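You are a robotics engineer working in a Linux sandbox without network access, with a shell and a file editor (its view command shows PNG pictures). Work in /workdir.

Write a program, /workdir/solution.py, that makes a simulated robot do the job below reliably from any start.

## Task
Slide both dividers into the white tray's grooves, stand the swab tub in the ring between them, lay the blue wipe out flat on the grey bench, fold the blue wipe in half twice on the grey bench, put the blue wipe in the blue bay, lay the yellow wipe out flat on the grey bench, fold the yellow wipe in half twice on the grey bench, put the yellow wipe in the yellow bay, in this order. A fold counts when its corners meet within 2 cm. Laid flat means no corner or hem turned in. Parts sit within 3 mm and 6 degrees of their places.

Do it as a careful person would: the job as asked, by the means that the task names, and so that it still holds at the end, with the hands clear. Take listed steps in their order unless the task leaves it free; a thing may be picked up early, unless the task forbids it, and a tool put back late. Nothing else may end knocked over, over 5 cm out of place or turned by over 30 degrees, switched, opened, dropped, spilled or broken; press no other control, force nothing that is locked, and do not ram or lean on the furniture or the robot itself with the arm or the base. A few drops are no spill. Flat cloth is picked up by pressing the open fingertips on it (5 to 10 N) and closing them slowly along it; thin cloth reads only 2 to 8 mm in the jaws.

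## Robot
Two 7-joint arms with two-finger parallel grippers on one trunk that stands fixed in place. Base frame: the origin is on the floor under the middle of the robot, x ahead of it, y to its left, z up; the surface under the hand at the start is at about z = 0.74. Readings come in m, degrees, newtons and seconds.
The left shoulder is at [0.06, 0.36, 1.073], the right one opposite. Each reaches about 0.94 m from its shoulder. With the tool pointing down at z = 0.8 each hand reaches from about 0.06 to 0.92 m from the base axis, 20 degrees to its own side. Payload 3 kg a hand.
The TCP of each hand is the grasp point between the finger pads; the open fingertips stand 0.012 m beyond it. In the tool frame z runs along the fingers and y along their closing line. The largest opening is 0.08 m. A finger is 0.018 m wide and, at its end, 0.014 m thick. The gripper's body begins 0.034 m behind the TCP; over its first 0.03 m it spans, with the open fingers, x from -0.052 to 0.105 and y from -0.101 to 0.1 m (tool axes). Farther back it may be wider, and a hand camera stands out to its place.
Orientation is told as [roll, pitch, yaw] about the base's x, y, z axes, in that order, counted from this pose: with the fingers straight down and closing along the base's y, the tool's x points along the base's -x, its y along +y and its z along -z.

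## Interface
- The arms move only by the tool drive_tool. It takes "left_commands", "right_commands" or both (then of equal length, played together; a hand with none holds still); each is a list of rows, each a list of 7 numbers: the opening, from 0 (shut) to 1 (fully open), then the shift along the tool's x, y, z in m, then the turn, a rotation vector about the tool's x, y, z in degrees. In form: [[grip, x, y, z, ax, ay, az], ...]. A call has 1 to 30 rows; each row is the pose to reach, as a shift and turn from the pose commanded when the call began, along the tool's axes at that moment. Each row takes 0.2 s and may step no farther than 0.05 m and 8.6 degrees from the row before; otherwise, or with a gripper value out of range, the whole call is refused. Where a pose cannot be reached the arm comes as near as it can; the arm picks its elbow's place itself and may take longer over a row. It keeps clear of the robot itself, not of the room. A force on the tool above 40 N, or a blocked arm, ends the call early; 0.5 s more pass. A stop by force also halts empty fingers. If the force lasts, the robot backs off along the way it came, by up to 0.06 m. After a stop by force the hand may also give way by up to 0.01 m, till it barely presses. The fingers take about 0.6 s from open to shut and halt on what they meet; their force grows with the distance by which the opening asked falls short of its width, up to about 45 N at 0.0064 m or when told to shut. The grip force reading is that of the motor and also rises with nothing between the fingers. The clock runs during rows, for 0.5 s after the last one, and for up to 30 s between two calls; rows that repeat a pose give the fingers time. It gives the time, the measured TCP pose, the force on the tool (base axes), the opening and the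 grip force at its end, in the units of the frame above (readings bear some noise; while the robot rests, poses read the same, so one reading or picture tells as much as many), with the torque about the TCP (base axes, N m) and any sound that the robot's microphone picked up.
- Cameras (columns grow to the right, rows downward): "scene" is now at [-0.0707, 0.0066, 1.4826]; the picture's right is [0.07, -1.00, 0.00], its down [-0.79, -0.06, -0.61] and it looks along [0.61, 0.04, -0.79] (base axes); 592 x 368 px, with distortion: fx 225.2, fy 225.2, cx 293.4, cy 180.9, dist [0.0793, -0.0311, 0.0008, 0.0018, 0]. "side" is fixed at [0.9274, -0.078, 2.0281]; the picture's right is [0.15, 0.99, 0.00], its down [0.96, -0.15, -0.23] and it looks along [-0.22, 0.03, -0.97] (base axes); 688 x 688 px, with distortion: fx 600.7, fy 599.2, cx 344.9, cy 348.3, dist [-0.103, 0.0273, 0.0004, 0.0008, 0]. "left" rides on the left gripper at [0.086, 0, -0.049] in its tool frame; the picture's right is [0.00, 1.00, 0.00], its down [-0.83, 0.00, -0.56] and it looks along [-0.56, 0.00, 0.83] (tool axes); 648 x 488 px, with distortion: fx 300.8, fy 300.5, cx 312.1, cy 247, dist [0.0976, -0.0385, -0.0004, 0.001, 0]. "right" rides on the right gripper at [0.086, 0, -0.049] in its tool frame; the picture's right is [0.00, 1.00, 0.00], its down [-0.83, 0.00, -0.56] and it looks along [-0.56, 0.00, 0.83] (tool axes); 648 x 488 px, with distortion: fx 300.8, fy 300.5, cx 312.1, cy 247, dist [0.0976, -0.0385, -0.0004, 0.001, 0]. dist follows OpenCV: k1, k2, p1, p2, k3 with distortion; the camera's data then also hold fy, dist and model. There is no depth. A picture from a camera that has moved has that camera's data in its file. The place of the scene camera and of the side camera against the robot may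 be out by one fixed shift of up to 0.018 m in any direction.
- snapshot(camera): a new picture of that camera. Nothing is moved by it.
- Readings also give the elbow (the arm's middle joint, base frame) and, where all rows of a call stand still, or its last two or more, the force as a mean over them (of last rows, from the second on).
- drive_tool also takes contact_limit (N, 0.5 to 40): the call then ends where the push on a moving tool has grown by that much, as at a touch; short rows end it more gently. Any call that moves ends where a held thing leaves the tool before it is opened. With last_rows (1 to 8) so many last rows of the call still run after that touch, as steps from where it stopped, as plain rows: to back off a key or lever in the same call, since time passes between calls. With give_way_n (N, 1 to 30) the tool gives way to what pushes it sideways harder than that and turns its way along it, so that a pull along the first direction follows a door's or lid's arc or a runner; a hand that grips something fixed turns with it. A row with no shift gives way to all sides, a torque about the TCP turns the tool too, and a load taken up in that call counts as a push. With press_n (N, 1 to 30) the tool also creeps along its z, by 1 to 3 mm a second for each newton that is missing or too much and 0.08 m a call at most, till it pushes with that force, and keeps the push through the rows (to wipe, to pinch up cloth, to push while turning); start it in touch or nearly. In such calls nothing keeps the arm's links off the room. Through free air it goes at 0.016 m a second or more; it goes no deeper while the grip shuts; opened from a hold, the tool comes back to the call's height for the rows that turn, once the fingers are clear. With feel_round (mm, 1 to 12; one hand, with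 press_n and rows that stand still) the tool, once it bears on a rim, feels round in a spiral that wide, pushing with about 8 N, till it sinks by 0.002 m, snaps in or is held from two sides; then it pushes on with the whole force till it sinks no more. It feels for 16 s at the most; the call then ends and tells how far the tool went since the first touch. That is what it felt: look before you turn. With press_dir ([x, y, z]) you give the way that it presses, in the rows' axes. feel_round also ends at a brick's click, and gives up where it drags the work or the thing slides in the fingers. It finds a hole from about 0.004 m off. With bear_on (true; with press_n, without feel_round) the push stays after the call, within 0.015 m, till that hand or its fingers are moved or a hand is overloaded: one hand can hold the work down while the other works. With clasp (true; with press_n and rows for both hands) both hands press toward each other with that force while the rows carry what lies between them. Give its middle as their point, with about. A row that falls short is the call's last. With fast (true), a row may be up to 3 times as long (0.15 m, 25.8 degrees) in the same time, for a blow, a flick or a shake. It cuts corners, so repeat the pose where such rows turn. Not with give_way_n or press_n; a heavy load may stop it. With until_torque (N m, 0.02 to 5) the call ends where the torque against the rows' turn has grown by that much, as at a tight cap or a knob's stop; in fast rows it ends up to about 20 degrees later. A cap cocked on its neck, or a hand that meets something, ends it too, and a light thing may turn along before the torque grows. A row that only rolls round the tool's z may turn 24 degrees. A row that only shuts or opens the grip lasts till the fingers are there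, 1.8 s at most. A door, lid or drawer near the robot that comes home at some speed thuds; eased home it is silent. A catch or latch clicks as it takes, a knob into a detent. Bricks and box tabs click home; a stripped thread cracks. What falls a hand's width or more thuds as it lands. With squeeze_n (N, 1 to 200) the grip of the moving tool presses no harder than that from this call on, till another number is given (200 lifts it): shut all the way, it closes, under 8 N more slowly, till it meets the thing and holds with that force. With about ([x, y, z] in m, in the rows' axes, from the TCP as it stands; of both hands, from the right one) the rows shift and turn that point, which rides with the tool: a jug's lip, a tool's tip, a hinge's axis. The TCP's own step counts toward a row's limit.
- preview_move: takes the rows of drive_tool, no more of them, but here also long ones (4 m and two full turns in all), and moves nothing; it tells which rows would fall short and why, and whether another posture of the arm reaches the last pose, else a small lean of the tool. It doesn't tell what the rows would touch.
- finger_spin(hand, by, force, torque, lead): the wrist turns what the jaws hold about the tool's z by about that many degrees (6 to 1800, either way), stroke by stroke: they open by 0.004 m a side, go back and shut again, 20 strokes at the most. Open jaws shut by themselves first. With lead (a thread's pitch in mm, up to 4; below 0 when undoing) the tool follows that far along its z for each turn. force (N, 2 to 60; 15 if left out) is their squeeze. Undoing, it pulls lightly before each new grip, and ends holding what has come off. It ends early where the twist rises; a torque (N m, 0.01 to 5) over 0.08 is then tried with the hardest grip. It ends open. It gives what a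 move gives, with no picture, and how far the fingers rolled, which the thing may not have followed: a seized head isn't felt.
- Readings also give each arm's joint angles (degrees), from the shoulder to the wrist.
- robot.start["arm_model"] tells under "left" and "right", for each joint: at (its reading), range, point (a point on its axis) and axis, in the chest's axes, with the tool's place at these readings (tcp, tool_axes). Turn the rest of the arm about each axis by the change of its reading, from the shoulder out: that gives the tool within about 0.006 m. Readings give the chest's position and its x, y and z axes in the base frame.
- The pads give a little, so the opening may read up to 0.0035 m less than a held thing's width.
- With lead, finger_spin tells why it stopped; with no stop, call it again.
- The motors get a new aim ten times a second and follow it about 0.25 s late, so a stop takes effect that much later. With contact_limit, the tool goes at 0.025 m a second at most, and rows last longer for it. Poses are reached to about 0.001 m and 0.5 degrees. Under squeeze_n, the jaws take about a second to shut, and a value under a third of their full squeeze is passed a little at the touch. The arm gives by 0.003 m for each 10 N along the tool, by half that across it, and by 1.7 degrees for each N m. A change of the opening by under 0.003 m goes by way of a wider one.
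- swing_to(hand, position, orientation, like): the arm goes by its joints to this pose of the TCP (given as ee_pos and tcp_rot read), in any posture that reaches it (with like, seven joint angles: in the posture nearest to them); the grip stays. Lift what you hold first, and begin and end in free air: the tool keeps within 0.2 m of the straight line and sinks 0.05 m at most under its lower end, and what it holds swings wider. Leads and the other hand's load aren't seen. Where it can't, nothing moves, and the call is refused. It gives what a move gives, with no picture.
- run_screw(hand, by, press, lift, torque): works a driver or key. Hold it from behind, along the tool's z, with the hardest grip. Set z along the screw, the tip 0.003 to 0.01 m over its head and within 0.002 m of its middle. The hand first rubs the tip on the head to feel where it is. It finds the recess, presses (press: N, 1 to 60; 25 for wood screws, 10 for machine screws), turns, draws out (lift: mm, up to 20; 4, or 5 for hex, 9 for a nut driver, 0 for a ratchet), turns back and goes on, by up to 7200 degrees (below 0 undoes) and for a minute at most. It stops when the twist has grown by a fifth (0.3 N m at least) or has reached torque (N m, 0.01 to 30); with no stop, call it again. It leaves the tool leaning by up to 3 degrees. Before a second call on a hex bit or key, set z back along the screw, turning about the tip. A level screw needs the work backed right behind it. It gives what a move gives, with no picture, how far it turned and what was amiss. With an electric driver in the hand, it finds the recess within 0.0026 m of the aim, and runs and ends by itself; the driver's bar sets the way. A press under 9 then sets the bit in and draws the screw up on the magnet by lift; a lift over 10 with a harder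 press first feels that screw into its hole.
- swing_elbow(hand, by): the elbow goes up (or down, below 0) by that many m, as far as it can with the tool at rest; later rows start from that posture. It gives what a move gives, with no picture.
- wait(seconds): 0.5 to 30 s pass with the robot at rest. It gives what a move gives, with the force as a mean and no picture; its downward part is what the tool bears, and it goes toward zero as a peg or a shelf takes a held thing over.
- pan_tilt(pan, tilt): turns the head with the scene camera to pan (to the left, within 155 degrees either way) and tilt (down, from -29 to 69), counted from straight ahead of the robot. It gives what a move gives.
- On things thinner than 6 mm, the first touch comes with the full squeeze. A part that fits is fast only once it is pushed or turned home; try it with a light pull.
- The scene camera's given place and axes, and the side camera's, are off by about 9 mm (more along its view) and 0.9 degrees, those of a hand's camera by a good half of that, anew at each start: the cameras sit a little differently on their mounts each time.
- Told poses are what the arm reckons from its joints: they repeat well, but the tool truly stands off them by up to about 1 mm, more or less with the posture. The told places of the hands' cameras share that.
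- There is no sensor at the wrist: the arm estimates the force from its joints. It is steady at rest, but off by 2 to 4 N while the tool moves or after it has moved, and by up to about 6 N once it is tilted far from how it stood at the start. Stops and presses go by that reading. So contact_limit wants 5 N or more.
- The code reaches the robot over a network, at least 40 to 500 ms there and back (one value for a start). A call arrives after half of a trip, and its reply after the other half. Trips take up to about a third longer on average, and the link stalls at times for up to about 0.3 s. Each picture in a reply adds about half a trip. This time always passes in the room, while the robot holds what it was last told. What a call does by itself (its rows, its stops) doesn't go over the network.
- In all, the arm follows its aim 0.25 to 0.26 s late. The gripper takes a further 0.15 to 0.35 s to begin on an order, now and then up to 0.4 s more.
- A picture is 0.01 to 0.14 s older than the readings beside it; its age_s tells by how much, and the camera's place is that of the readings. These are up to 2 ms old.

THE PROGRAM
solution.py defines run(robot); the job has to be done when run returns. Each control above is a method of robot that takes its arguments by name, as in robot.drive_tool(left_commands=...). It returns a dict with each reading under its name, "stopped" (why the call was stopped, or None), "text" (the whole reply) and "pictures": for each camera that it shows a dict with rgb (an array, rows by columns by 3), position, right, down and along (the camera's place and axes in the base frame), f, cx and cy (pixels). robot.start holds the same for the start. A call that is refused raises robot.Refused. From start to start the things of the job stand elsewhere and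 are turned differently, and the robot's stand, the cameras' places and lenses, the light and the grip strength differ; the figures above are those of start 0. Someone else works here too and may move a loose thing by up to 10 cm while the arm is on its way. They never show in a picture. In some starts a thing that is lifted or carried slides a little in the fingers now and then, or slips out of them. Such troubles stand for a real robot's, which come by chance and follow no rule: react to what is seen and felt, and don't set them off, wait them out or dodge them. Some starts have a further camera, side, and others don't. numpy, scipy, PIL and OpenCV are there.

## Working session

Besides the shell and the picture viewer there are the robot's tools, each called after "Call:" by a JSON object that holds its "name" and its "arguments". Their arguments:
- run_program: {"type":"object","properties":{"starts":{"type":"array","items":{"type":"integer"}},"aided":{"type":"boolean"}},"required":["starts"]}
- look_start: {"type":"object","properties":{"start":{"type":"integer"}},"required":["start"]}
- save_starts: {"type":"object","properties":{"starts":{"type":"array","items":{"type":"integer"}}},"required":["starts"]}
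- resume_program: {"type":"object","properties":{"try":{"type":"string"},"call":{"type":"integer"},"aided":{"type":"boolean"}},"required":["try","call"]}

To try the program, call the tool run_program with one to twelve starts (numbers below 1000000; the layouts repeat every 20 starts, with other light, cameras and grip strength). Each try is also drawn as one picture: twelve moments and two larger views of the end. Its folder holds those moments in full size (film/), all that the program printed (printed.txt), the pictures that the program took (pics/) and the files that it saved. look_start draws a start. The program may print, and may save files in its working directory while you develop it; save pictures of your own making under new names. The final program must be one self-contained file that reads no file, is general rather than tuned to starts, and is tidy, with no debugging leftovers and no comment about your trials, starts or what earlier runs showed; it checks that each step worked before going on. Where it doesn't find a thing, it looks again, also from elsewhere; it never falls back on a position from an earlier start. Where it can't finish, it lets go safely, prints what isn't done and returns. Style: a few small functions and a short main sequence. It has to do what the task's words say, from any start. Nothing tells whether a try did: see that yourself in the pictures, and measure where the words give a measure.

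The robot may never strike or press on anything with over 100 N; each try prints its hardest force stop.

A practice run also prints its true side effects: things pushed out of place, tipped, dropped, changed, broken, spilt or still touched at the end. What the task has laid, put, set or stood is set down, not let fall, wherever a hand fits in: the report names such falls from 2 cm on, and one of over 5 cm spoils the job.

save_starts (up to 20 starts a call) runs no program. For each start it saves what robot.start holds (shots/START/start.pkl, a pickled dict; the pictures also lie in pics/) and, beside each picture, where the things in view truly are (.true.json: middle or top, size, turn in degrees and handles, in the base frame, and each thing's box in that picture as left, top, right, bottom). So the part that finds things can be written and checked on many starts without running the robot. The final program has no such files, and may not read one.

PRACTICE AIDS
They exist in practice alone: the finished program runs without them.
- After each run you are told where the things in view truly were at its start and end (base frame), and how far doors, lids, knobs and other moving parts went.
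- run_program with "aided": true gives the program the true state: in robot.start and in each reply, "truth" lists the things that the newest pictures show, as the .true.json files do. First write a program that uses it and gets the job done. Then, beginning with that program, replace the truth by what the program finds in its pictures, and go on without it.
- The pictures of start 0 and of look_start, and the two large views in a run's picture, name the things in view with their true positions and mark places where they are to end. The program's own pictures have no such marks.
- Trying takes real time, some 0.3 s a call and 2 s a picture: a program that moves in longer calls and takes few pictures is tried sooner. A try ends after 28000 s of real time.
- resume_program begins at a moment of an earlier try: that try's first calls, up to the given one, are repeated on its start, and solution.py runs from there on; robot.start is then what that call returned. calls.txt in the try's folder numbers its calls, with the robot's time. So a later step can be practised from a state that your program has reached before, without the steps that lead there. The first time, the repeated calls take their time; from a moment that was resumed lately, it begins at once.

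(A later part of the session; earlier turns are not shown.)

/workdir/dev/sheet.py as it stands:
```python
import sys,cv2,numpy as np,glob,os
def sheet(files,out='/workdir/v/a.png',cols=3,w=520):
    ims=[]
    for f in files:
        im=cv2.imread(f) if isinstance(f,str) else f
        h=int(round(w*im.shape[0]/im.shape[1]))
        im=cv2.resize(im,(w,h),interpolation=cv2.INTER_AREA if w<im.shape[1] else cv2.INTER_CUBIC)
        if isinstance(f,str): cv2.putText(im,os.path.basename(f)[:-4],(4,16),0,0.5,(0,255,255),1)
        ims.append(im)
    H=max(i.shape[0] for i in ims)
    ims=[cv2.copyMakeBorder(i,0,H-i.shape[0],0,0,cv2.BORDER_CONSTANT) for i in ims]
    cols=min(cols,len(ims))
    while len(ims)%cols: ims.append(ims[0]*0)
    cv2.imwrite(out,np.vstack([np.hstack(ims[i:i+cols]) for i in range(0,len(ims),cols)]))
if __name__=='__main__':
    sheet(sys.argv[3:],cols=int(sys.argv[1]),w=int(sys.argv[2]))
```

Call:
{"name": "run_program", "arguments": {"starts": [320,321,323,324,326,328,329,332,335,337]}}

```text
start 320: the program ran to its end; ended at 1421 s after 700 calls; force stops 0; side effects: none; picture: runs/076_start320/film.png
truly, at the start (base frame, m): red divider middle [0.792, -0.351, 0.774], turned -83.0 degrees; red divider middle [0.836, -0.346, 0.774], turned -83.0 degrees; swab tub middle [0.794, -0.056, 0.785], turned -125.0 degrees; blue wipe middle [0.674, 0.419, 0.758], its own corners [[0.61, 0.477, 0.741], [0.614, 0.39, 0.741], [0.664, 0.314, 0.741], [0.759, 0.481, 0.745]], 32% lying open; grey bench top [0.62, 0.052, 0.74], turned -90.0 degrees; blue bay top [0.64, -0.187, 0.744], turned 180.0 degrees; yellow wipe middle [0.702, 0.123, 0.755], its own corners [[0.743, 0.063, 0.741], [0.78, 0.173, 0.764], [0.65, 0.233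, 0.741], [0.632, 0.016, 0.745]], 43% lying open; yellow bay top [0.64, -0.409, 0.744], turned 180.0 degrees; white tray middle [0.64, -0.298, 0.762], turned 180.0 degrees; black slotted rest middle [0.814, -0.349, 0.75], turned -83.0 degrees
truly, at the end (base frame, m): red divider middle [0.638, -0.333, 0.772], turned 180.0 degrees; red divider middle [0.639, -0.275, 0.772], turned 180.0 degrees; swab tub middle [0.638, -0.303, 0.789], turned 122.0 degrees; blue wipe middle [0.367, 0.013, 0.742], its own corners [[0.258, 0.14, 0.745], [0.485, 0.113, 0.741], [0.475, -0.119, 0.741], [0.237, -0.09, 0.741]], 96% lying open; grey bench top [0.62, 0.052, 0.74], turned -90.0 degrees; blue bay top [0.638, -0.192, 0.744], turned 180.0 degrees; yellow wipe middle [0.702, 0.123, 0.755], its own corners [[0.743, 0.063, 0.741], [0.78, 0.173, 0.764], [0.65, 0.233, 0.741], [0.632, 0.016, 0.745]], 43% lying open; yellow bay top [0.638, -0.414, 0.744], turned 180.0 degrees; white tray middle [0.638, -0.303, 0.762], turned 180.0 degrees; black slotted rest middle [0.814, -0.349, 0.75], turned -83.0 degrees
Stopped: the time is up. Not done: lay out, fold and stow the blue wipe; lay out, fold and stow the yellow wipe.

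start 321: the program ran to its end; ended at 1543 s after 753 calls; force stops 1, the hardest at 40 N; side effects: none; picture: runs/076_start321/film.png
truly, at the start (base frame, m): red divider middle [0.843, -0.231, 0.774], turned -113.0 degrees; red divider middle [0.883, -0.248, 0.774], turned -113.0 degrees; swab tub middle [0.779, -0.055, 0.785], turned -73.0 degrees; blue wipe middle [0.677, 0.402, 0.758], its own corners [[0.597, 0.415, 0.741], [0.633, 0.354, 0.741], [0.696, 0.306, 0.741], [0.733, 0.494, 0.746]], 33% lying open; grey bench top [0.62, 0.052, 0.74], turned -90.0 degrees; blue bay top [0.64, -0.187, 0.744], turned 180.0 degrees; yellow wipe middle [0.753, 0.086, 0.755], its own corners [[0.783, 0.038, 0.743], [0.818, 0.166, 0.741], [0.717, 0.175, 0.741], [0.715, -0.029, 0.746]], 39% lying open; yellow bay top [0.64, -0.409, 0.744], turned 180.0 degrees; white tray middle [0.64, -0.298, 0.762], turned 180.0 degrees; black slotted rest middle [0.863, -0.239, 0.75], turned -113.0 degrees
truly, at the end (base frame, m): red divider middle [0.64, -0.327, 0.772], turned 180.0 degrees; red divider middle [0.64, -0.269, 0.772], turned 180.0 degrees; swab tub middle [0.639, -0.298, 0.789], turned 173.0 degrees; blue wipe middle [0.4, 0.007, 0.742], its own corners [[0.297, -0.128, 0.741], [0.534, -0.098, 0.741], [0.5, 0.142, 0.741], [0.271, 0.114, 0.741]], 96% lying open; grey bench top [0.62, 0.052, 0.74], turned -90.0 degrees; blue bay top [0.64, -0.187, 0.744], turned 180.0 degrees; yellow wipe middle [0.753, 0.086, 0.755], its own corners [[0.783, 0.038, 0.743], [0.818, 0.166, 0.741], [0.717, 0.175, 0.741], [0.715, -0.029, 0.746]], 39% lying open; yellow bay top [0.64, -0.409, 0.744], turned 180.0 degrees; white tray middle [0.64, -0.298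, 0.762], turned 180.0 degrees; black slotted rest middle [0.863, -0.239, 0.75], turned -113.0 degrees
Stopped: the time is up. Not done: lay out, fold and stow the blue wipe; lay out, fold and stow the yellow wipe.

start 323: the program ran to its end; ended at 571 s after 298 calls; force stops 1, the hardest at 40 N; side effects: none; picture: runs/076_start323/film.png
truly, at the start (base frame, m): red divider middle [0.795, -0.312, 0.774], turned -96.0 degrees; red divider middle [0.838, -0.316, 0.774], turned -96.0 degrees; swab tub middle [0.788, -0.166, 0.785], turned 70.0 degrees; blue wipe middle [0.693, 0.393, 0.76], its own corners [[0.632, 0.452, 0.741], [0.615, 0.366, 0.741], [0.679, 0.309, 0.741], [0.775, 0.453, 0.745]], 32% lying open; grey bench top [0.62, 0.052, 0.74], turned -90.0 degrees; blue bay top [0.64, -0.187, 0.744], turned 180.0 degrees; yellow wipe middle [0.723, 0.1, 0.756], its own corners [[0.755, 0.063, 0.741], [0.803, 0.145, 0.779], [0.685, 0.211, 0.741], [0.63, 0.009, 0.743]], 42% lying open; yellow bay top [0.64, -0.409, 0.744], turned 180.0 degrees; white tray middle [0.64, -0.298, 0.762], turned 180.0 degrees; black slotted rest middle [0.816, -0.314, 0.75], turned -96.0 degrees
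truly, at the end (base frame, m): red divider middle [0.641, -0.326, 0.772], turned 180.0 degrees; red divider middle [0.641, -0.269, 0.772], turned 180.0 degrees; swab tub middle [0.641, -0.297, 0.789], turned -35.0 degrees; blue wipe middle [0.643, -0.178, 0.75], its own corners [[0.711, -0.132, 0.748], [0.71, -0.136, 0.755], [0.71, -0.13, 0.75], [0.71, -0.13, 0.748]], 25% lying open; grey bench top [0.62, 0.052, 0.74], turned -90.0 degrees; blue bay top [0.641, -0.186, 0.744], turned 180.0 degrees; yellow wipe middle [0.648, -0.413, 0.748], its own corners [[0.703, -0.47, 0.754], [0.709, -0.467, 0.751], [0.71, -0.469, 0.749], [0.708, -0.473, 0.745]], 27% lying open; yellow bay top [0.64, -0.408, 0.744], turned 180.0 degrees; white tray middle [0.641, -0.297, 0.762], turned 180.0 degrees; black slotted rest middle [0.816, -0.314, 0.75], turned -96.0 degrees

start 324: the program ran to its end; ended at 962 s after 451 calls; force stops 1, the hardest at 40 N; side effects: none; picture: runs/076_start324/film.png
truly, at the start (base frame, m): red divider middle [0.839, -0.273, 0.774], turned -86.0 degrees; red divider middle [0.883, -0.27, 0.774], turned -86.0 degrees; swab tub middle [0.773, -0.015, 0.785], turned -66.0 degrees; blue wipe middle [0.641, 0.398, 0.76], its own corners [[0.567, 0.417, 0.742], [0.586, 0.33, 0.741], [0.659, 0.294, 0.741], [0.713, 0.483, 0.745]], 36% lying open; grey bench top [0.62, 0.052, 0.74], turned -90.0 degrees; blue bay top [0.64, -0.187, 0.744], turned 180.0 degrees; yellow wipe middle [0.701, 0.117, 0.753], its own corners [[0.721, 0.088, 0.747], [0.755, 0.193, 0.742], [0.653, 0.213, 0.741], [0.648, -0.001, 0.743]], 42% lying open; yellow bay top [0.64, -0.409, 0.744], turned 180.0 degrees; white tray middle [0.64, -0.298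, 0.762], turned 180.0 degrees; black slotted rest middle [0.861, -0.272, 0.75], turned -86.0 degrees
truly, at the end (base frame, m): red divider middle [0.641, -0.329, 0.772], turned -180.0 degrees; red divider middle [0.64, -0.27, 0.772], turned -180.0 degrees; swab tub middle [0.641, -0.3, 0.789], turned 178.0 degrees; blue wipe middle [0.647, -0.189, 0.749], its own corners [[0.706, -0.135, 0.755], [0.712, -0.136, 0.748], [0.708, -0.132, 0.749], [0.704, -0.132, 0.753]], 27% lying open; grey bench top [0.62, 0.052, 0.74], turned -90.0 degrees; blue bay top [0.64, -0.188, 0.744], turned -180.0 degrees; yellow wipe middle [0.647, -0.414, 0.748], its own corners [[0.702, -0.474, 0.755], [0.705, -0.472, 0.751], [0.704, -0.476, 0.747], [0.7, -0.477, 0.745]], 27% lying open; yellow bay top [0.64, -0.41, 0.744], turned -180.0 degrees; white tray middle [0.64, -0.299, 0.762], turned -180.0 degrees; black slotted rest middle [0.861, -0.272, 0.75], turned -86.0 degrees

start 326: the program ran to its end; ended at 165 s after 115 calls; force stops 0; side effects: none; picture: runs/076_start326/film.png
truly, at the start (base frame, m): red divider middle [0.793, -0.316, 0.774], turned -111.0 degrees; red divider middle [0.834, -0.333, 0.774], turned -111.0 degrees; swab tub middle [0.868, -0.104, 0.785], turned -23.0 degrees; blue wipe middle [0.686, 0.41, 0.756], its own corners [[0.636, 0.464, 0.741], [0.609, 0.399, 0.741], [0.679, 0.289, 0.742], [0.781, 0.454, 0.745]], 35% lying open; grey bench top [0.62, 0.052, 0.74], turned -90.0 degrees; blue bay top [0.64, -0.187, 0.744], turned 180.0 degrees; yellow wipe middle [0.79, 0.093, 0.756], its own corners [[0.83, 0.067, 0.741], [0.836, 0.187, 0.741], [0.764, 0.175, 0.745], [0.741, -0.019, 0.745]], 37% lying open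; yellow bay top [0.64, -0.409, 0.744], turned 180.0 degrees; white tray middle [0.64, -0.298, 0.762], turned 180.0 degrees; black slotted rest middle [0.813, -0.325, 0.75], turned -111.0 degrees
truly, at the end (base frame, m): red divider middle [0.639, -0.328, 0.772], turned 180.0 degrees; red divider middle [0.639, -0.27, 0.772], turned 180.0 degrees; swab tub middle [0.873, -0.105, 0.761], turned -72.0 degrees; blue wipe middle [0.686, 0.41, 0.756], its own corners [[0.636, 0.464, 0.741], [0.609, 0.399, 0.741], [0.679, 0.289, 0.742], [0.781, 0.454, 0.745]], 35% lying open; grey bench top [0.62, 0.052, 0.74], turned -90.0 degrees; blue bay top [0.64, -0.188, 0.744], turned 180.0 degrees; yellow wipe middle [0.79, 0.093, 0.756], its own corners [[0.83, 0.067, 0.741], [0.836, 0.187, 0.741], [0.764, 0.175, 0.745], [0.741, -0.019, 0.745]], 37% lying open; yellow bay top [0.639, -0.41, 0.744], turned 180.0 degrees; black slotted rest middle [0.813, -0.324, 0.75], turned -111.0 degrees; white tray middle [0.639, -0.299, 0.762], turned 180.0 degrees
Stopped: the swab tub would not go into its ring. Not done: stand the swab tub in its ring; calibrate the left hand's camera; lay out, fold and stow the blue wipe; lay out, fold and stow the yellow wipe.

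start 328: the program ran to its end; ended at 749 s after 350 calls; force stops 5, the hardest at 40 N; side effects: none; picture: runs/076_start328/film.png
truly, at the start (base frame, m): red divider middle [0.791, -0.253, 0.774], turned -87.0 degrees; red divider middle [0.835, -0.251, 0.774], turned -87.0 degrees; swab tub middle [0.765, 0.014, 0.785], turned -134.0 degrees; blue wipe middle [0.636, 0.381, 0.758], its own corners [[0.57, 0.433, 0.741], [0.545, 0.347, 0.741], [0.638, 0.279, 0.741], [0.719, 0.454, 0.745]], 35% lying open; grey bench top [0.62, 0.052, 0.74], turned -90.0 degrees; blue bay top [0.64, -0.187, 0.744], turned 180.0 degrees; yellow wipe middle [0.729, 0.118, 0.755], its own corners [[0.767, 0.065, 0.741], [0.823, 0.164, 0.753], [0.689, 0.229, 0.741], [0.659, 0.021, 0.742]], 41% lying open; yellow bay top [0.64, -0.409, 0.744], turned 180.0 degrees; white tray middle [0.64, -0.298, 0.762], turned 180.0 degrees; black slotted rest middle [0.813, -0.252, 0.75], turned -87.0 degrees
truly, at the end (base frame, m): red divider middle [0.642, -0.326, 0.772], turned 180.0 degrees; red divider middle [0.642, -0.268, 0.772], turned 180.0 degrees; swab tub middle [0.641, -0.297, 0.789], turned 108.0 degrees; blue wipe middle [0.641, -0.175, 0.748], its own corners [[0.707, -0.13, 0.755], [0.707, -0.125, 0.751], [0.709, -0.125, 0.749], [0.711, -0.128, 0.745]], 26% lying open; grey bench top [0.62, 0.052, 0.74], turned -90.0 degrees; blue bay top [0.641, -0.186, 0.744], turned 180.0 degrees; yellow wipe middle [0.656, -0.411, 0.748], its own corners [[0.708, -0.473, 0.756], [0.716, -0.467, 0.756], [0.716, -0.467, 0.746], [0.713, -0.471, 0.745]], 26% lying open; yellow bay top [0.641, -0.408, 0.744], turned 180.0 degrees; white tray middle [0.641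, -0.297, 0.762], turned 180.0 degrees; black slotted rest middle [0.813, -0.252, 0.75], turned -87.0 degrees

start 329: the program ran to its end; ended at 1557 s after 811 calls; force stops 1, the hardest at 40 N; side effects: none; picture: runs/076_start329/film.png
truly, at the start (base frame, m): red divider middle [0.812, -0.229, 0.774], turned -108.0 degrees; red divider middle [0.854, -0.242, 0.774], turned -108.0 degrees; swab tub middle [0.752, -0.049, 0.785], turned 128.0 degrees; blue wipe middle [0.724, 0.392, 0.759], its own corners [[0.656, 0.408, 0.741], [0.681, 0.324, 0.741], [0.761, 0.298, 0.741], [0.77, 0.486, 0.745]], 33% lying open; grey bench top [0.62, 0.052, 0.74], turned -90.0 degrees; blue bay top [0.64, -0.187, 0.744], turned 180.0 degrees; yellow wipe middle [0.74, 0.113, 0.754], its own corners [[0.76, 0.07, 0.744], [0.802, 0.183, 0.76], [0.705, 0.212, 0.741], [0.695, 0.004, 0.747]], 38% lying open; yellow bay top [0.64, -0.409, 0.744], turned 180.0 degrees; white tray middle [0.64, -0.298, 0.762], turned 180.0 degrees; black slotted rest middle [0.833, -0.235, 0.75], turned -108.0 degrees
truly, at the end (base frame, m): red divider middle [0.641, -0.327, 0.772], turned 180.0 degrees; red divider middle [0.642, -0.27, 0.772], turned 180.0 degrees; swab tub middle [0.642, -0.297, 0.789], turned 13.0 degrees; blue wipe middle [0.649, -0.186, 0.748], its own corners [[0.706, -0.136, 0.76], [0.708, -0.132, 0.753], [0.716, -0.136, 0.757], [0.719, -0.138, 0.745]], 27% lying open; grey bench top [0.62, 0.052, 0.74], turned -90.0 degrees; blue bay top [0.642, -0.187, 0.744], turned 180.0 degrees; yellow wipe middle [0.344, -0.009, 0.752], its own corners [[0.33, 0.069, 0.752], [0.331, 0.068, 0.748], [0.332, 0.064, 0.747], [0.406, -0.088,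 0.741]], 25% lying open; yellow bay top [0.641, -0.409, 0.744], turned 180.0 degrees; white tray middle [0.641, -0.298, 0.762], turned 180.0 degrees
Stopped: the time is up. Not done: lay out, fold and stow the yellow wipe.

start 332: the program ran to its end; ended at 607 s after 294 calls; force stops 0; side effects: none; picture: runs/076_start332/film.png
truly, at the start (base frame, m): red divider middle [0.8, -0.335, 0.774], turned -89.0 degrees; red divider middle [0.844, -0.335, 0.774], turned -89.0 degrees; swab tub middle [0.89, -0.102, 0.785], turned 155.0 degrees; blue wipe middle [0.629, 0.415, 0.758], its own corners [[0.563, 0.418, 0.741], [0.585, 0.337, 0.741], [0.665, 0.319, 0.741], [0.689, 0.509, 0.746]], 36% lying open; grey bench top [0.62, 0.052, 0.74], turned -90.0 degrees; blue bay top [0.64, -0.187, 0.744], turned 180.0 degrees; yellow wipe middle [0.722, 0.075, 0.755], its own corners [[0.782, 0.024, 0.744], [0.783, 0.16, 0.756], [0.674, 0.155, 0.741], [0.692, -0.044, 0.745]], 39% lying open; yellow bay top [0.64, -0.409, 0.744], turned 180.0 degrees; white tray middle [0.64, -0.298, 0.762], turned 180.0 degrees; black slotted rest middle [0.822, -0.335, 0.75], turned -89.0 degrees
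truly, at the end (base frame, m): red divider middle [0.641, -0.328, 0.772], turned 180.0 degrees; red divider middle [0.641, -0.27, 0.772], turned 180.0 degrees; swab tub middle [0.64, -0.298, 0.789], turned 47.0 degrees; blue wipe middle [0.647, -0.179, 0.75], its own corners [[0.71, -0.124, 0.746], [0.707, -0.126, 0.755], [0.706, -0.12, 0.749], [0.709, -0.122, 0.75]], 26% lying open; grey bench top [0.62, 0.052, 0.74], turned -90.0 degrees; blue bay top [0.64, -0.187, 0.744], turned 180.0 degrees; yellow wipe middle [0.643, -0.419, 0.748], its own corners [[0.702, -0.476, 0.754], [0.706, -0.472, 0.75], [0.708, -0.47, 0.746], [0.704, -0.475, 0.745]], 27% lying open; yellow bay top [0.64, -0.409, 0.744], turned 180.0 degrees; white tray middle [0.64, -0.298, 0.762], turned 180.0 degrees; black slotted rest middle [0.822, -0.335, 0.75], turned -89.0 degrees

start 335: the program ran to its end; ended at 1495 s after 730 calls; force stops 1, the hardest at 40 N; side effects: none; picture: runs/076_start335/film.png
truly, at the start (base frame, m): red divider middle [0.836, -0.243, 0.774], turned -87.0 degrees; red divider middle [0.88, -0.24, 0.774], turned -87.0 degrees; swab tub middle [0.742, -0.016, 0.785], turned -27.0 degrees; blue wipe middle [0.704, 0.385, 0.758], its own corners [[0.626, 0.411, 0.741], [0.629, 0.341, 0.741], [0.719, 0.281, 0.748], [0.771, 0.466, 0.745]], 34% lying open; grey bench top [0.62, 0.052, 0.74], turned -90.0 degrees; blue bay top [0.64, -0.187, 0.744], turned 180.0 degrees; yellow wipe middle [0.727, 0.099, 0.754], its own corners [[0.78, 0.037, 0.744], [0.81, 0.172, 0.762], [0.651, 0.188, 0.741], [0.68, -0.018, 0.749]], 47% lying open; yellow bay top [0.64, -0.409, 0.744], turned 180.0 degrees; white tray middle [0.64, -0.298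, 0.762], turned 180.0 degrees
truly, at the end (base frame, m): red divider middle [0.641, -0.329, 0.772], turned 180.0 degrees; red divider middle [0.64, -0.271, 0.772], turned -180.0 degrees; swab tub middle [0.641, -0.3, 0.789], turned -144.0 degrees; blue wipe middle [0.652, -0.191, 0.749], its own corners [[0.703, -0.126, 0.746], [0.705, -0.126, 0.748], [0.706, -0.126, 0.749], [0.706, -0.135, 0.751]], 26% lying open; grey bench top [0.62, 0.052, 0.74], turned -90.0 degrees; blue bay top [0.641, -0.189, 0.744], turned 180.0 degrees; yellow wipe middle [0.352, 0.01, 0.744], its own corners [[0.299, 0.136, 0.748], [0.296, 0.132, 0.746], [0.297, -0.116, 0.746], [0.296, -0.11, 0.746]], 50% lying open; yellow bay top [0.64, -0.411, 0.744], turned 180.0 degrees; white tray middle [0.64, -0.3, 0.762], turned 180.0 degrees
Stopped: the time is up. Not done: lay out, fold and stow the yellow wipe.

start 337: the program ran to its end; ended at 1547 s after 769 calls; force stops 1, the hardest at 40 N; side effects: none; picture: runs/076_start337/film.png
truly, at the start (base frame, m): red divider middle [0.856, -0.325, 0.774], turned -53.0 degrees; red divider middle [0.891, -0.299, 0.774], turned -53.0 degrees; swab tub middle [0.793, -0.124, 0.785], turned 86.0 degrees; blue wipe middle [0.652, 0.39, 0.758], its own corners [[0.584, 0.457, 0.741], [0.569, 0.367, 0.741], [0.661, 0.302, 0.743], [0.733, 0.456, 0.745]], 33% lying open; grey bench top [0.62, 0.052, 0.74], turned -90.0 degrees; blue bay top [0.64, -0.187, 0.744], turned 180.0 degrees; yellow wipe middle [0.72, 0.12, 0.757], its own corners [[0.754, 0.069, 0.743], [0.795, 0.185, 0.758], [0.707, 0.203, 0.741], [0.666, 0.018, 0.744]], 37% lying open; yellow bay top [0.64, -0.409, 0.744], turned 180.0 degrees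; white tray middle [0.64, -0.298, 0.762], turned 180.0 degrees; black slotted rest middle [0.873, -0.312, 0.75], turned -53.0 degrees
truly, at the end (base frame, m): red divider middle [0.643, -0.329, 0.772], turned 179.0 degrees; red divider middle [0.644, -0.27, 0.772], turned 179.0 degrees; swab tub middle [0.644, -0.299, 0.789], turned -23.0 degrees; blue wipe middle [0.354, 0.011, 0.744], its own corners [[0.298, -0.112, 0.746], [0.298, -0.107, 0.751], [0.301, 0.134, 0.748], [0.297, 0.131, 0.747]], 49% lying open; grey bench top [0.62, 0.052, 0.74], turned -90.0 degrees; blue bay top [0.645, -0.188, 0.744], turned 179.0 degrees; yellow wipe middle [0.72, 0.12, 0.757], its own corners [[0.754, 0.069, 0.743], [0.795, 0.185, 0.758], [0.707, 0.203, 0.741], [0.666, 0.018, 0.744]], 37% lying open; yellow bay top [0.642, -0.41, 0.744], turned 179.0 degrees; white tray middle [0.643, -0.299, 0.762], turned 179.0 degrees
Stopped: the time is up. Not done: lay out, fold and stow the blue wipe; lay out, fold and stow the yellow wipe.
```

```bash
cd /workdir; for d in runs/075_start*; do echo $d $(tail -1 $d/calls.txt | cut -c1-60); done; cat dev/t50.py; diff final_v1.py final_v2.py; sed -n 55,120p runs/076_start326/calls.txt | cut -c1-150; ls runs/076_start326/pics | grep png | tr '\n' ' '; nproc
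```

```text
runs/075_start302 1009 2232.9 s drive_tool
runs/075_start305 317 624.6 s drive_tool
runs/075_start307 308 565.0 s drive_tool
runs/075_start310 305 605.9 s drive_tool
runs/075_start311 331 647.0 s drive_tool
runs/075_start313 466 904.3 s drive_tool
runs/075_start314 1531 3757.2 s drive_tool
runs/075_start316 292 546.9 s drive_tool
runs/075_start318 347 713.4 s drive_tool
runs/075_start319 484 938.6 s drive_tool
import sys,glob,json,os,cv2,numpy as np
sys.path.insert(0,'/workdir'); import solution as S
from sheet import sheet
def slack(s):
    q=s.quad(); z=np.sort(S.sides_of(q))/0.245*2
    st=max(abs(cv2.pointPolygonTest(np.float32(q[:,:2]),tuple(x[:2]),True)) for x in s.rim[::3]); bl=S.gap(q[:,None],s.rim).min(1).max()
    return max(0.86-z.min(),z.max()-1.068,(st-0.008)*20,(bl-0.0068)*12)
def pics(d):
    for f in sorted(glob.glob(d+'/pics/*.png'),key=lambda f:int(os.path.basename(f).split('_')[0])):
        yield f,json.load(open(f[:-3]+'json'))
ims=[]
for d in sorted(glob.glob('/workdir/runs/075_*')):
    st=int(d[-3:]); col=None; out=[]; n=0; ty=-0.348 if st==313 else -0.298
    for f,p in pics(d):
        if 'scene' in f and '000_' not in f: n+=1; col={3:'blue',4:'yellow'}.get(n); out.append('\n   ') if col else 0
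        if not col or 'scene' in f or 'side' in f: continue
        v=S.View(dict(p,rgb=cv2.imread(f)[...,::-1]),np.zeros(6)); e=v.pose[:3,3]; t=v.on_plane([[312,185]],0.74)[0]
        try:
            if 'left' in f and e[2]>1.05 and t[0]<0.55: out.append(f"{S.Shape([v],col,S.WORK).share*100:.0f}")
            elif 'right' in f and 1.0<e[2]<1.03 and S.gap(t,S.WORK)<0.1:
                s=S.Shape([v],col,S.WORK,reach=0.17); out.append(f"[{slack(s):.3f}]"); last=(v,s)
            elif 'right' in f and 1.0<e[2]<1.032 and abs(abs(t[1]-ty)-0.111)<0.02:
                s=S.Shape([v],col,np.array([0.64,ty+S.BAY[col],0.744]),z=0.747,reach=0.13); o=S.way(45*np.sign(S.BAY[col]))
                out.append(f"BAY[{slack(s):.3f} sh{s.share:.3f} bl{1000*S.gap(max(s.quad(),key=o.dot),s.rim).min():.1f}]")
                if (st,col) in((302,'blue'),(310,'yellow'),(314,'yellow'),(318,'blue')):
                    for vw,sh in(last,(v,s)):
                        g=(np.indices((380,380))-190)*0.0005; c=sh.middle
                        im=cv2.remap(np.uint8(np.clip(vw.rgb[...,::-1]-8,0,255)),np.float32(vw.pixels(np.dstack([c[0]-g[0],c[1]-g[1],np.full((380,380),0.747)]))),None,cv2.INTER_CUBIC)
                        im=np.uint8(np.clip(im*(220/np.percentile(im,97)),0,255)).copy(); cv2.putText(im,f"{st} {slack(sh):.3f}",(4,16),0,0.55,(0,0,255),1); ims.append(im)
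        except S.Failed: out.append('?')
    print(st,*out)
sheet(ims,cols=4,w=380)
20c20
< PATIENCE = 9000         # seconds of real time after which the job is given up
---
> PATIENCE = 3400         # seconds of real time after which the job is given up
208c208,209
<         self.creased, self.flipped, self.turned = False, False, 0.0     # the wipe in work, since it was last halved
---
>         self.creased = False                    # whether the wipe in work has old creases to be allowed for
>         self.flipped, self.turned = False, 0.0  # what has been done to it since it got them
976c977
<     before, stalls, pulls = shape.share, 0, 0
---
>     before, stalls, strokes, pulls = shape.share, 0, 0, 0
981c982
<         elif is_even(shape, 0, 0.004 * min(stalls, 5)):
---
>         elif is_even(shape, 0, 0.005 * min(strokes, 4)):
984a986,988
>             elif abs(turn) > 50:
>                 scrape(rig, shape, 180 - turn)
>                 rig.creased = False
997c1001
<             stalls += 1
---
>             stalls, strokes = stalls + 1, strokes + 1
1014d1017
< BENCH_CORNER = frame(WORK + [0, 0.035, 0], CORNER)
1078a1082,1085
> def inspect(rig, colour, place):
>     return survey(rig, colour, place, "right", 0.28)
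> 
> 
1131,1145d1137
< def inspect(rig, colour, place=WORK + [0.05, -0.02, 0]):
<     return survey(rig, colour, place, "right", 0.28)
< 
< 
< def neaten(rig, colour, shape, slack):
<     """Gathers the corners of the folded wipe and lays it down again while it is a little uneven; gives its shape once even."""
<     for curable in (0.16, 0.06):
<         if is_even(shape, 2, slack) or not is_even(shape, 2, curable):
<             break
<         if take_corner(rig, corner_of(shape)):
<             set_down(rig, BENCH_CORNER)
<         shape = inspect(rig, colour)
<     return shape if is_even(shape, 2, slack) else None
< 
< 
1164c1156
<     """Whether the wipe lies in its bay with its corners still together."""
---
>     """Whether the wipe lies in its bay with its corners still together; the bay's label adds to its outline."""
1168c1160
<     return is_even(shape, 2, 0.175) and shape.share < 0.282 and gap(max(shape.quad(), key=out.dot), shape.rim).min() < 0.009
---
>     return is_even(shape, 2, 0.195) and shape.share < 0.31 and gap(max(shape.quad(), key=out.dot), shape.rim).min() < 0.009
1181,1183c1173,1176
<     carry(rig, *(raised({"right": pose}, 0.3) for pose in
<                  (rig.pose("right"), rig.tray @ tool([0, 0.15, 0]), BENCH_CORNER @ tool([-0.1, 0, 0]))))
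<     set_down(rig, BENCH_CORNER)
---
>     goal = frame(WORK + [0, 0.035, 0], CORNER)
>     carry(rig, *(raised({"right": pose}, 0.3)
>                  for pose in (rig.pose("right"), rig.tray @ tool([0, 0.15, 0]), goal @ tool([-0.1, 0, 0]))))
>     set_down(rig, goal)
1192,1193c1185,1186
<         folded = neaten(rig, colour, quarter(rig, colour, halve(rig, colour, place)), 0.0005 * attempt ** 2 - 0.012)
<         if folded is None:
---
>         folded = quarter(rig, colour, halve(rig, colour, place))
>         if not is_even(folded, 2, 0.0005 * attempt ** 2 - 0.008):
55 82.9 s drive_tool
56 86.1 s drive_tool
57 86.2 s snapshot
58 90.2 s drive_tool
59 91.4 s drive_tool
60 92.8 s drive_tool
61 93.8 s drive_tool
62 95.1 s drive_tool
63 96.1 s drive_tool
64 97.3 s drive_tool
65 98.3 s drive_tool
66 99.5 s drive_tool
67 100.5 s drive_tool
68 102.0 s drive_tool
69 105.8 s drive_tool
70 106.8 s drive_tool
71 109.5 s drive_tool
72 110.7 s drive_tool
73 111.7 s drive_tool
74 111.8 s snapshot
75 113.7 s drive_tool
76 113.8 s snapshot
77 115.8 s drive_tool
78 115.9 s snapshot
79 117.8 s drive_tool
80 119.6 s drive_tool
81 121.0 s drive_tool
82 124.2 s drive_tool
83 124.3 s snapshot
84 128.5 s drive_tool
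85 129.8 s drive_tool
86 131.2 s drive_tool
87 132.2 s drive_tool
88 133.3 s drive_tool
89 134.3 s drive_tool
90 135.6 s drive_tool
91 136.7 s drive_tool
92 137.9 s drive_tool
93 138.9 s drive_tool
94 140.2 s drive_tool
95 144.0 s drive_tool
96 145.1 s drive_tool
97 147.9 s drive_tool
98 149.0 s drive_tool
99 150.2 s drive_tool
100 150.3 s snapshot
101 152.5 s drive_tool
102 152.7 s snapshot
103 154.6 s drive_tool
104 154.7 s snapshot
105 154.9 s snapshot
106 156.8 s drive_tool
107 157.0 s snapshot
108 159.0 s drive_tool
109 159.2 s snapshot
110 159.4 s snapshot
111 161.5 s drive_tool
112 161.6 s snapshot
113 163.7 s drive_tool
114 163.8 s snapshot
115 164.8 s drive_tool
000_left.png 000_right.png 000_scene.png 000_side.png 001_scene.png 003_right.png 006_right.png 008_right.png 011_right.png 013_right.png 015_right.png 022_right.png 024_right.png 037_right.png 040_right.png 046_right.png 049_right.png 060_scene.png 062_right.png 065_right.png 071_right.png 092_scene.png 094_right.png 096_right.png 103_right.png 123_scene.png 125_right.png 127_right.png 128_scene.png 130_right.png 132_right.png 133_scene.png 135_right.png 137_right.png 2
```

View /workdir/runs/076_start326/film.png

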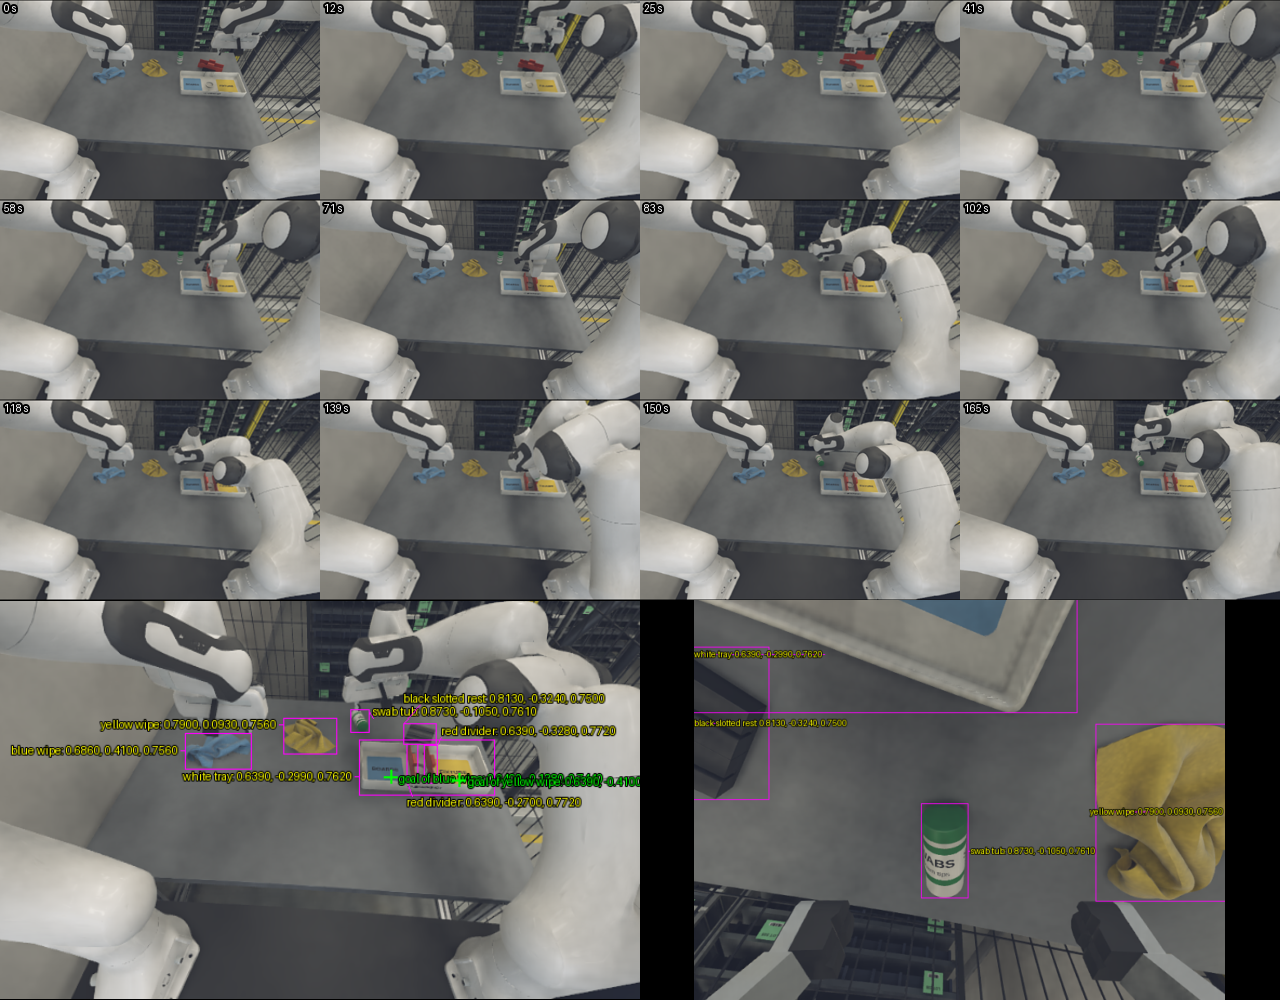

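```bash
cd /workdir; grep -n "tub" solution.py | head -60; awk '/def find_tub/,/^# -----/' solution.py | head -130
```

```text
1:"""Stocks a cleaning-kit tray: two dividers, a swab tub and two folded wipes."""
465:def standing_tub(view):
575:def stand_tub(rig):
581:        held = take(rig, standing_tub,
582:                    lambda tub: reaching("right", placed(tub, [0, 0, 0.068]), heading(tub[:3, 3] - SHOULDER["right"])))
596:    raise Failed("the swab tub would not go into its ring")
1215:             ("stand the swab tub in its ring", stand_tub),
```

```bash
cd /workdir; sed -n 335,600p solution.py; sed -n 1195,1225p solution.py
```

```text
ASIDE = {"left": tool((0.52, 0.33, 0.85), -30), "right": tool((0.46, -0.36, 0.82), 10)}
ON_BENCH = np.array([0.02, 0.02, 1e-5, 1e-5, 1e-5, 0.3])    # how a standing thing may differ from a guess


def over_bench(point):
    return 0.2 < point[0] < 1.03 and abs(point[1]) < 0.7


def spot(view, colour, z, least=12):
    """The patches of a colour over the bench, each with its middle."""
    found = [(view.middle(blob, z), blob) for blob in view.blobs(colour, least)]
    return [(middle, blob) for middle, blob in found if over_bench(middle)]


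def guess_tray(view):
    """The tray's rough pose: a blue and a yellow label with white floor between them."""
    best, brightest = None, 1.15 * np.median(view.rgb)
    labels = [[middle for middle, blob in spot(view, colour, FLOOR, 40) if 0.007 < view.area(blob, FLOOR) < 0.018]
              for colour in BAY]
    for blue, yellow in product(*labels):
        pose = frame((blue + yellow) / 2, heading(blue - yellow) - 90)
        floor = view.pixels(placed(pose, box((-0.05, -0.04, 0.04, 0.05), (-0.01, 0, 0.01), (0,))))
        light = np.median(cv2.remap(view.rgb, np.float32([floor]), None, cv2.INTER_LINEAR).min(2))
        if abs(gap(blue, yellow) - 2 * BAY["blue"]) < 0.035 and light > brightest:
            best, brightest = pose, light
    return best


def label_edges(view, tray, colours=tuple(BAY)):
    edges = []
    for colour in colours:
        near = [blob for middle, blob in spot(view, colour, FLOOR, 400)
                if gap(middle, placed(tray, [0, BAY[colour], 0])) < 0.065]
        if near:
            edges.append((view, view.edge(near[0], colour), LABEL + [0, BAY[colour], 0]))
    return edges


def calibrate(rig, hand, tray, poses, doubt):
    """Fits the hand camera's mounting error and the tray's pose to the labels seen from the poses."""
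    edges = []
    for pose in poses:
        rig.travel(hand, pose)
        edges += label_edges(rig.look(hand), tray)
    if len(edges) <= len(poses):
        return False

    def residuals(x):
        return np.concatenate([misfit(nudged(view.told, x[:6]), rays, [placed(nudged(tray, x[6:]), label)])
                               for view, rays, label in edges])

    x, share = solve(residuals, [0.003] * 3 + [0.004] * 3 + [doubt, doubt, 1e-4, 1e-6, 1e-6, 5 * doubt])
    if share > 0.7:
        rig.fix[hand], rig.tray = x[:6], nudged(tray, x[6:])
    return share > 0.7


def find_tray(rig):
    """Finds the tray and calibrates the right hand's camera on it."""
    for lookout in (None, (0.6, -0.3, BENCH), (0.6, -0.1, BENCH)):
        if lookout:
            rig.travel("right", viewpoint(lookout, 0.45, 0, 15))
        tray = guess_tray(rig.look("right" if lookout else "scene"))
        round_it = ((0.3, -65, 10), (0.25, 0, 0), (0.3, 65, 10), (0.33, 0, 22))
        if tray is not None and calibrate(rig, "right", tray, [viewpoint(tray[:3, 3], *how) for how in round_it], 0.02):
            return
    raise Failed("the tray was not found")


def follow_tray(rig, bare=tuple(BAY)):
    """Finds the tray anew by its bare labels, in case it has been moved."""
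    for distance in (0.3, 0.42):
        rig.travel("right", viewpoint(rig.tray[:3, 3], distance, 0, 0, 12), 0.2)
        view = rig.look("right")
        for guess in (rig.tray, guess_tray(view)):
            edges = [] if guess is None else label_edges(view, guess, bare)
            if len(edges) < len(bare):
                continue
            x, share = solve(lambda x: np.concatenate([misfit(view.pose, rays, [placed(nudged(guess, x), label)])
                                                       for _, rays, label in edges]), ON_BENCH)
            if share > 0.6:
                if gap(placed(nudged(guess, x), LABEL), placed(rig.tray, LABEL)).max() > 0.002:
                    rig.tray = nudged(guess, x)
                return
    raise Failed("the tray is no longer to be found")


def ready_left(rig):
    """Calibrates the left hand's camera on the tray, with the right hand out of its way."""
    for _ in range(3):
        follow_tray(rig)
        rig.move("right", tool([0.56, -0.38, 0.92]), ASIDE["right"])
        over = placed(rig.tray, [-0.04, 0.15, 0.2])
        if calibrate(rig, "left", rig.tray, [tool(over, -20), tool(over, -85, -10), tool(over, -150)], 0.0005):
            return
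        rig.travel("left", ASIDE["left"])
    raise Failed("the left hand's camera does not show the tray")


def fit_things(view, colour, blobs, model, guesses, spread):
    """Refines the poses of like things by the outlines of their patches; gives them and the share that fits."""
    rays = np.concatenate([view.edge(blob, colour) for blob in blobs] + [np.empty((0, 3))])
    if len(rays) < 20:
        return guesses, 0.0

    def poses(x):
        return [nudged(guess, part) for guess, part in zip(guesses, x.reshape(-1, 6))]

    x, share = solve(lambda x: misfit(view.pose, rays, [placed(p, solid) for p in poses(x) for solid in model]),
                     np.tile(spread, len(guesses)))
    return poses(x), share


def in_tray(tray, point):
    return (np.abs(placed(np.linalg.inv(tray), point)[..., :2]) < (0.09, 0.195)).all(-1)


def divider_in_rest(view, tray, count):
    """Pose of the nearest of so many dividers that stand in the rest."""
    blobs = [blob for middle, blob in spot(view, "red", BENCH + 0.03, 150) if not in_tray(tray, middle)]
    if not blobs:
        return None
    points = view.on_plane(np.argwhere(np.any(blobs, 0))[::5, ::-1], BENCH + 0.03)
    yaw = wrap(heading(np.linalg.eigh(np.cov(points[:, :2].T))[1][:, 0]), 180)
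    rest = frame(at_height(points.mean(0), BENCH + 0.006), yaw)
    guesses = [rest @ frame([0.044 * (k - (count - 1) / 2), 0, 0]) for k in range(count)]
    poses, share = fit_things(view, "red", blobs, DIVIDER, guesses, ON_BENCH)
    return poses[0] if share > 0.4 else None


def standing_tub(view):
    lids = spot(view, "green", BENCH + 0.085, 100)
    if not lids:
        return None
    middle, blob = lids[0]
    (pose,), share = fit_things(view, "green", [blob], LID, [frame(at_height(middle, BENCH))], ON_BENCH * [1, 1, 1, 1, 1, 1e-4])
    return pose if share > 0.3 else None


def holding(rig):
    return 0.035 < rig.width("right") < 0.048


def take(rig, find, grasp_of):
    """Homes in on a part with the right hand and lifts it; gives its pose in the hand, if it is held."""
    rig.opening["right"] = OPEN
    for _ in range(5):
        part = find(rig.look("right"))
        if part is None:
            return None
        grasp = grasp_of(part)
        hover = grasp @ frame([0, 0, -0.065])
        if np.linalg.norm(hover[:3, 3] - rig.place("right")) < 0.008:
            break
        rig.travel("right", hover, 0.12)
    rig.opening["right"] = 0.066
    if not rig.move("right", hover, grasp, step=0.015):
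        rig.grip(["right"], 0.0)
    held = np.linalg.inv(rig.pose("right")) @ part
    rig.move("right", shifted(rig.pose("right"), 0.03 * UP), step=0.01)
    return held if holding(rig) else None


def lower_into(rig, goal, shifts, near):
    """Lowers the held part till it is that near its seat, trying to the sides where it lands on a rim."""
    for shift in shifts:
        height = min(rig.place("right")[2] - goal[2, 3] + 0.005, 0.065)
        rig.move("right", shifted(rig.pose("right"), 0.003 * UP), shifted(goal, shift + height * UP), step=0.012)
        if not holding(rig):
            return False
        rig.move("right", shifted(goal, shift - 0.003 * UP), contact_limit=8)
        if rig.place("right")[2] - goal[2, 3] < near:
            return True
    return False


def release(rig):
    rig.grip(["right"], 0.06)
    rig.move("right", shifted(rig.pose("right"), 0.07 * UP))


def pushed_home(rig, top, force):
    """Presses on a part with the shut fingers; tells whether its top is where it belongs."""
    rig.grip(["right"], 0.0)
    rig.travel("right", tool(top + (FINGERTIP + 0.025) * UP, -90), 0.13)
    touched = rig.move("right", tool(top + (FINGERTIP - 0.008) * UP, -90), contact_limit=force)
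    error = rig.place("right")[2] - FINGERTIP - top[2]
    rig.move("right", shifted(rig.pose("right"), 0.06 * UP))
    return touched and abs(error) < 0.004


def put_back(rig, grasp):
    """Returns the held part to where it was taken."""
    if holding(rig):
        rig.travel("right", shifted(grasp, 0.04 * UP))
        lower_into(rig, grasp, np.outer([0, 1, -1], 0.003 * at_height(grasp[:3, 0], 0)), 0.01)
        release(rig)


def seat_divider(rig, seat, held):
    """Slides the held divider down its grooves, allowing for how it has shifted in the fingers."""
    for least_tilt in (0.07, 0.0):
        rig.travel("right", shifted(seat, 0.075 * UP) @ np.linalg.inv(held), 0.14)
        view, expected = rig.look("right"), rig.pose("right") @ held
        (seen,), _ = fit_things(view, "red", view.blobs("red", 1000)[:1], DIVIDER, [expected],
                                [0.008, 0.001, 0.008, 0.01, 0.15, 0.02])
        if gap(seen[:3, 2], expected[:3, 2]) < least_tilt and abs(seat[:, 0] @ (seen - expected)[:, 3]) < 0.003:
            seen = shifted(expected, (seen - expected)[2, 3] * UP)
        held = np.linalg.inv(rig.pose("right")) @ seen
        if lower_into(rig, seat @ np.linalg.inv(held), np.outer([0, 1, -1, 2, -2], 0.0016 * seat[:3, 0]), 0.02):
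            return True
    return False


def insert_divider(rig, groove, count):
    for attempt in range(4):
        rig.opening["right"] = OPEN
        rig.travel("right", viewpoint(placed(rig.tray, [0.17, 0, 0]), 0.36, 25 * (attempt % 2), 0))
        held = take(rig, lambda view: divider_in_rest(view, rig.tray, count),
                    lambda divider: reaching("right", placed(divider, [0, 0, 0.054]), heading(divider[:3, 0])))
        if held is None:
            continue
        grasp = shifted(rig.pose("right"), -0.03 * UP)
        follow_tray(rig)
        seat = rig.tray @ frame([0, groove, 0], -90)
        if not seat_divider(rig, seat, held):
            put_back(rig, grasp)
            continue
        release(rig)
        if any(pushed_home(rig, placed(seat, [0, 0, 0.057]), force) for force in (7, 15)):
            return
        break
    raise Failed("a divider would not go into its grooves")


def insert_dividers(rig):
    for done, groove in enumerate(GROOVES):
        insert_divider(rig, groove, len(GROOVES) - done)


def stand_tub(rig):
    for attempt in range(5):
        rig.opening["right"] = OPEN
        lids = spot(rig.look("scene"), "green", BENCH + 0.08, 4)
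        place = lids[0][0] if lids else placed(rig.tray, [0.15 * (attempt != 1), (0.25, 0, 0.1, 0.4, 0.25)[attempt], 0])
        rig.travel("right", viewpoint(place, 0.3, 20, -10), 0.18)
        held = take(rig, standing_tub,
                    lambda tub: reaching("right", placed(tub, [0, 0, 0.068]), heading(tub[:3, 3] - SHOULDER["right"])))
        if held is None:
            continue
        grasp, yaw = shifted(rig.pose("right"), -0.03 * UP), rig.state["right_tcp_rot"][2]
        follow_tray(rig)
        goal = rig.tray @ frame(np.zeros(3), -90 - yaw) @ np.linalg.inv(held)
        rig.travel("right", shifted(goal, 0.075 * UP))
        if not lower_into(rig, goal, [np.zeros(3), *(0.002 * way(side) for side in (-90, 90, 0, 180))], 0.005):
            put_back(rig, grasp)
            continue
        release(rig)
        if any(pushed_home(rig, placed(rig.tray, [0, 0, 0.09]), force) for force in (7, 15)):
            return
        break
    raise Failed("the swab tub would not go into its ring")


# ---------------------------------------------------------------- seeing a wipe

    raise Failed(f"the {colour} wipe would not stay folded corner on corner")


# ---------------------------------------------------------------- the job

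def stand_clear(rig):
    """Sets down whatever the hands still hold, opens them and lifts them clear."""
    laden = [hand for hand in HANDS if rig.opening[hand] == 0 and rig.width(hand) > 0.001]
    if laden:
        rig.follow(raised({hand: rig.pose(hand) for hand in laden}, 0.006), contact_limit=7)
        rig.grip(laden, 0.055)
    for hand in HANDS:
        if rig.place(hand)[2] < TOUCH + 0.14:
            rig.follow(raised({hand: rig.pose(hand)}, 0.14))


def run(robot):
    rig = Rig(robot)
    steps = [("find the tray", find_tray),
             ("slide both dividers into their grooves", insert_dividers),
             ("stand the swab tub in its ring", stand_tub),
             ("calibrate the left hand's camera", ready_left),
             ("lay out, fold and stow the blue wipe", lambda rig: stow_wipe(rig, "blue")),
             ("lay out, fold and stow the yellow wipe", lambda rig: stow_wipe(rig, "yellow"))]
    try:
        while steps:
            steps[0][1](rig)
            steps.pop(0)
    except (Failed, robot.Refused) as problem:
        print(f"Stopped: {problem}. Not done: {'; '.join(name for name, _ in steps)}.")
    stand_clear(rig)
```

```bash
cd /workdir/dev; sed 's/075_/076_/; s/^sheet(ims.*//; s/    st=int(d\[-3:\]);/    st=int(d[-3:])\n    if st not in (320,321,329,335,337): continue\n    pass;/; s/print(st,\*out)/print(st,*out,flush=True)/' t50.py > t52.py; (timeout 200 python3 t52.py > /tmp/t52.txt 2>&1 &) ; cd ..; python3 -c "
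import cv2,numpy as np
d='runs/076_start326/pics/'
ims=[cv2.resize(cv2.imread(d+f'{n}_right.png'),(486,366)) for n in ('062','065','071','094','096','103')]
cv2.imwrite('v/a.png',np.vstack([np.hstack(ims[:3]),np.hstack(ims[3:])]))"
```

```text
(no output)
```

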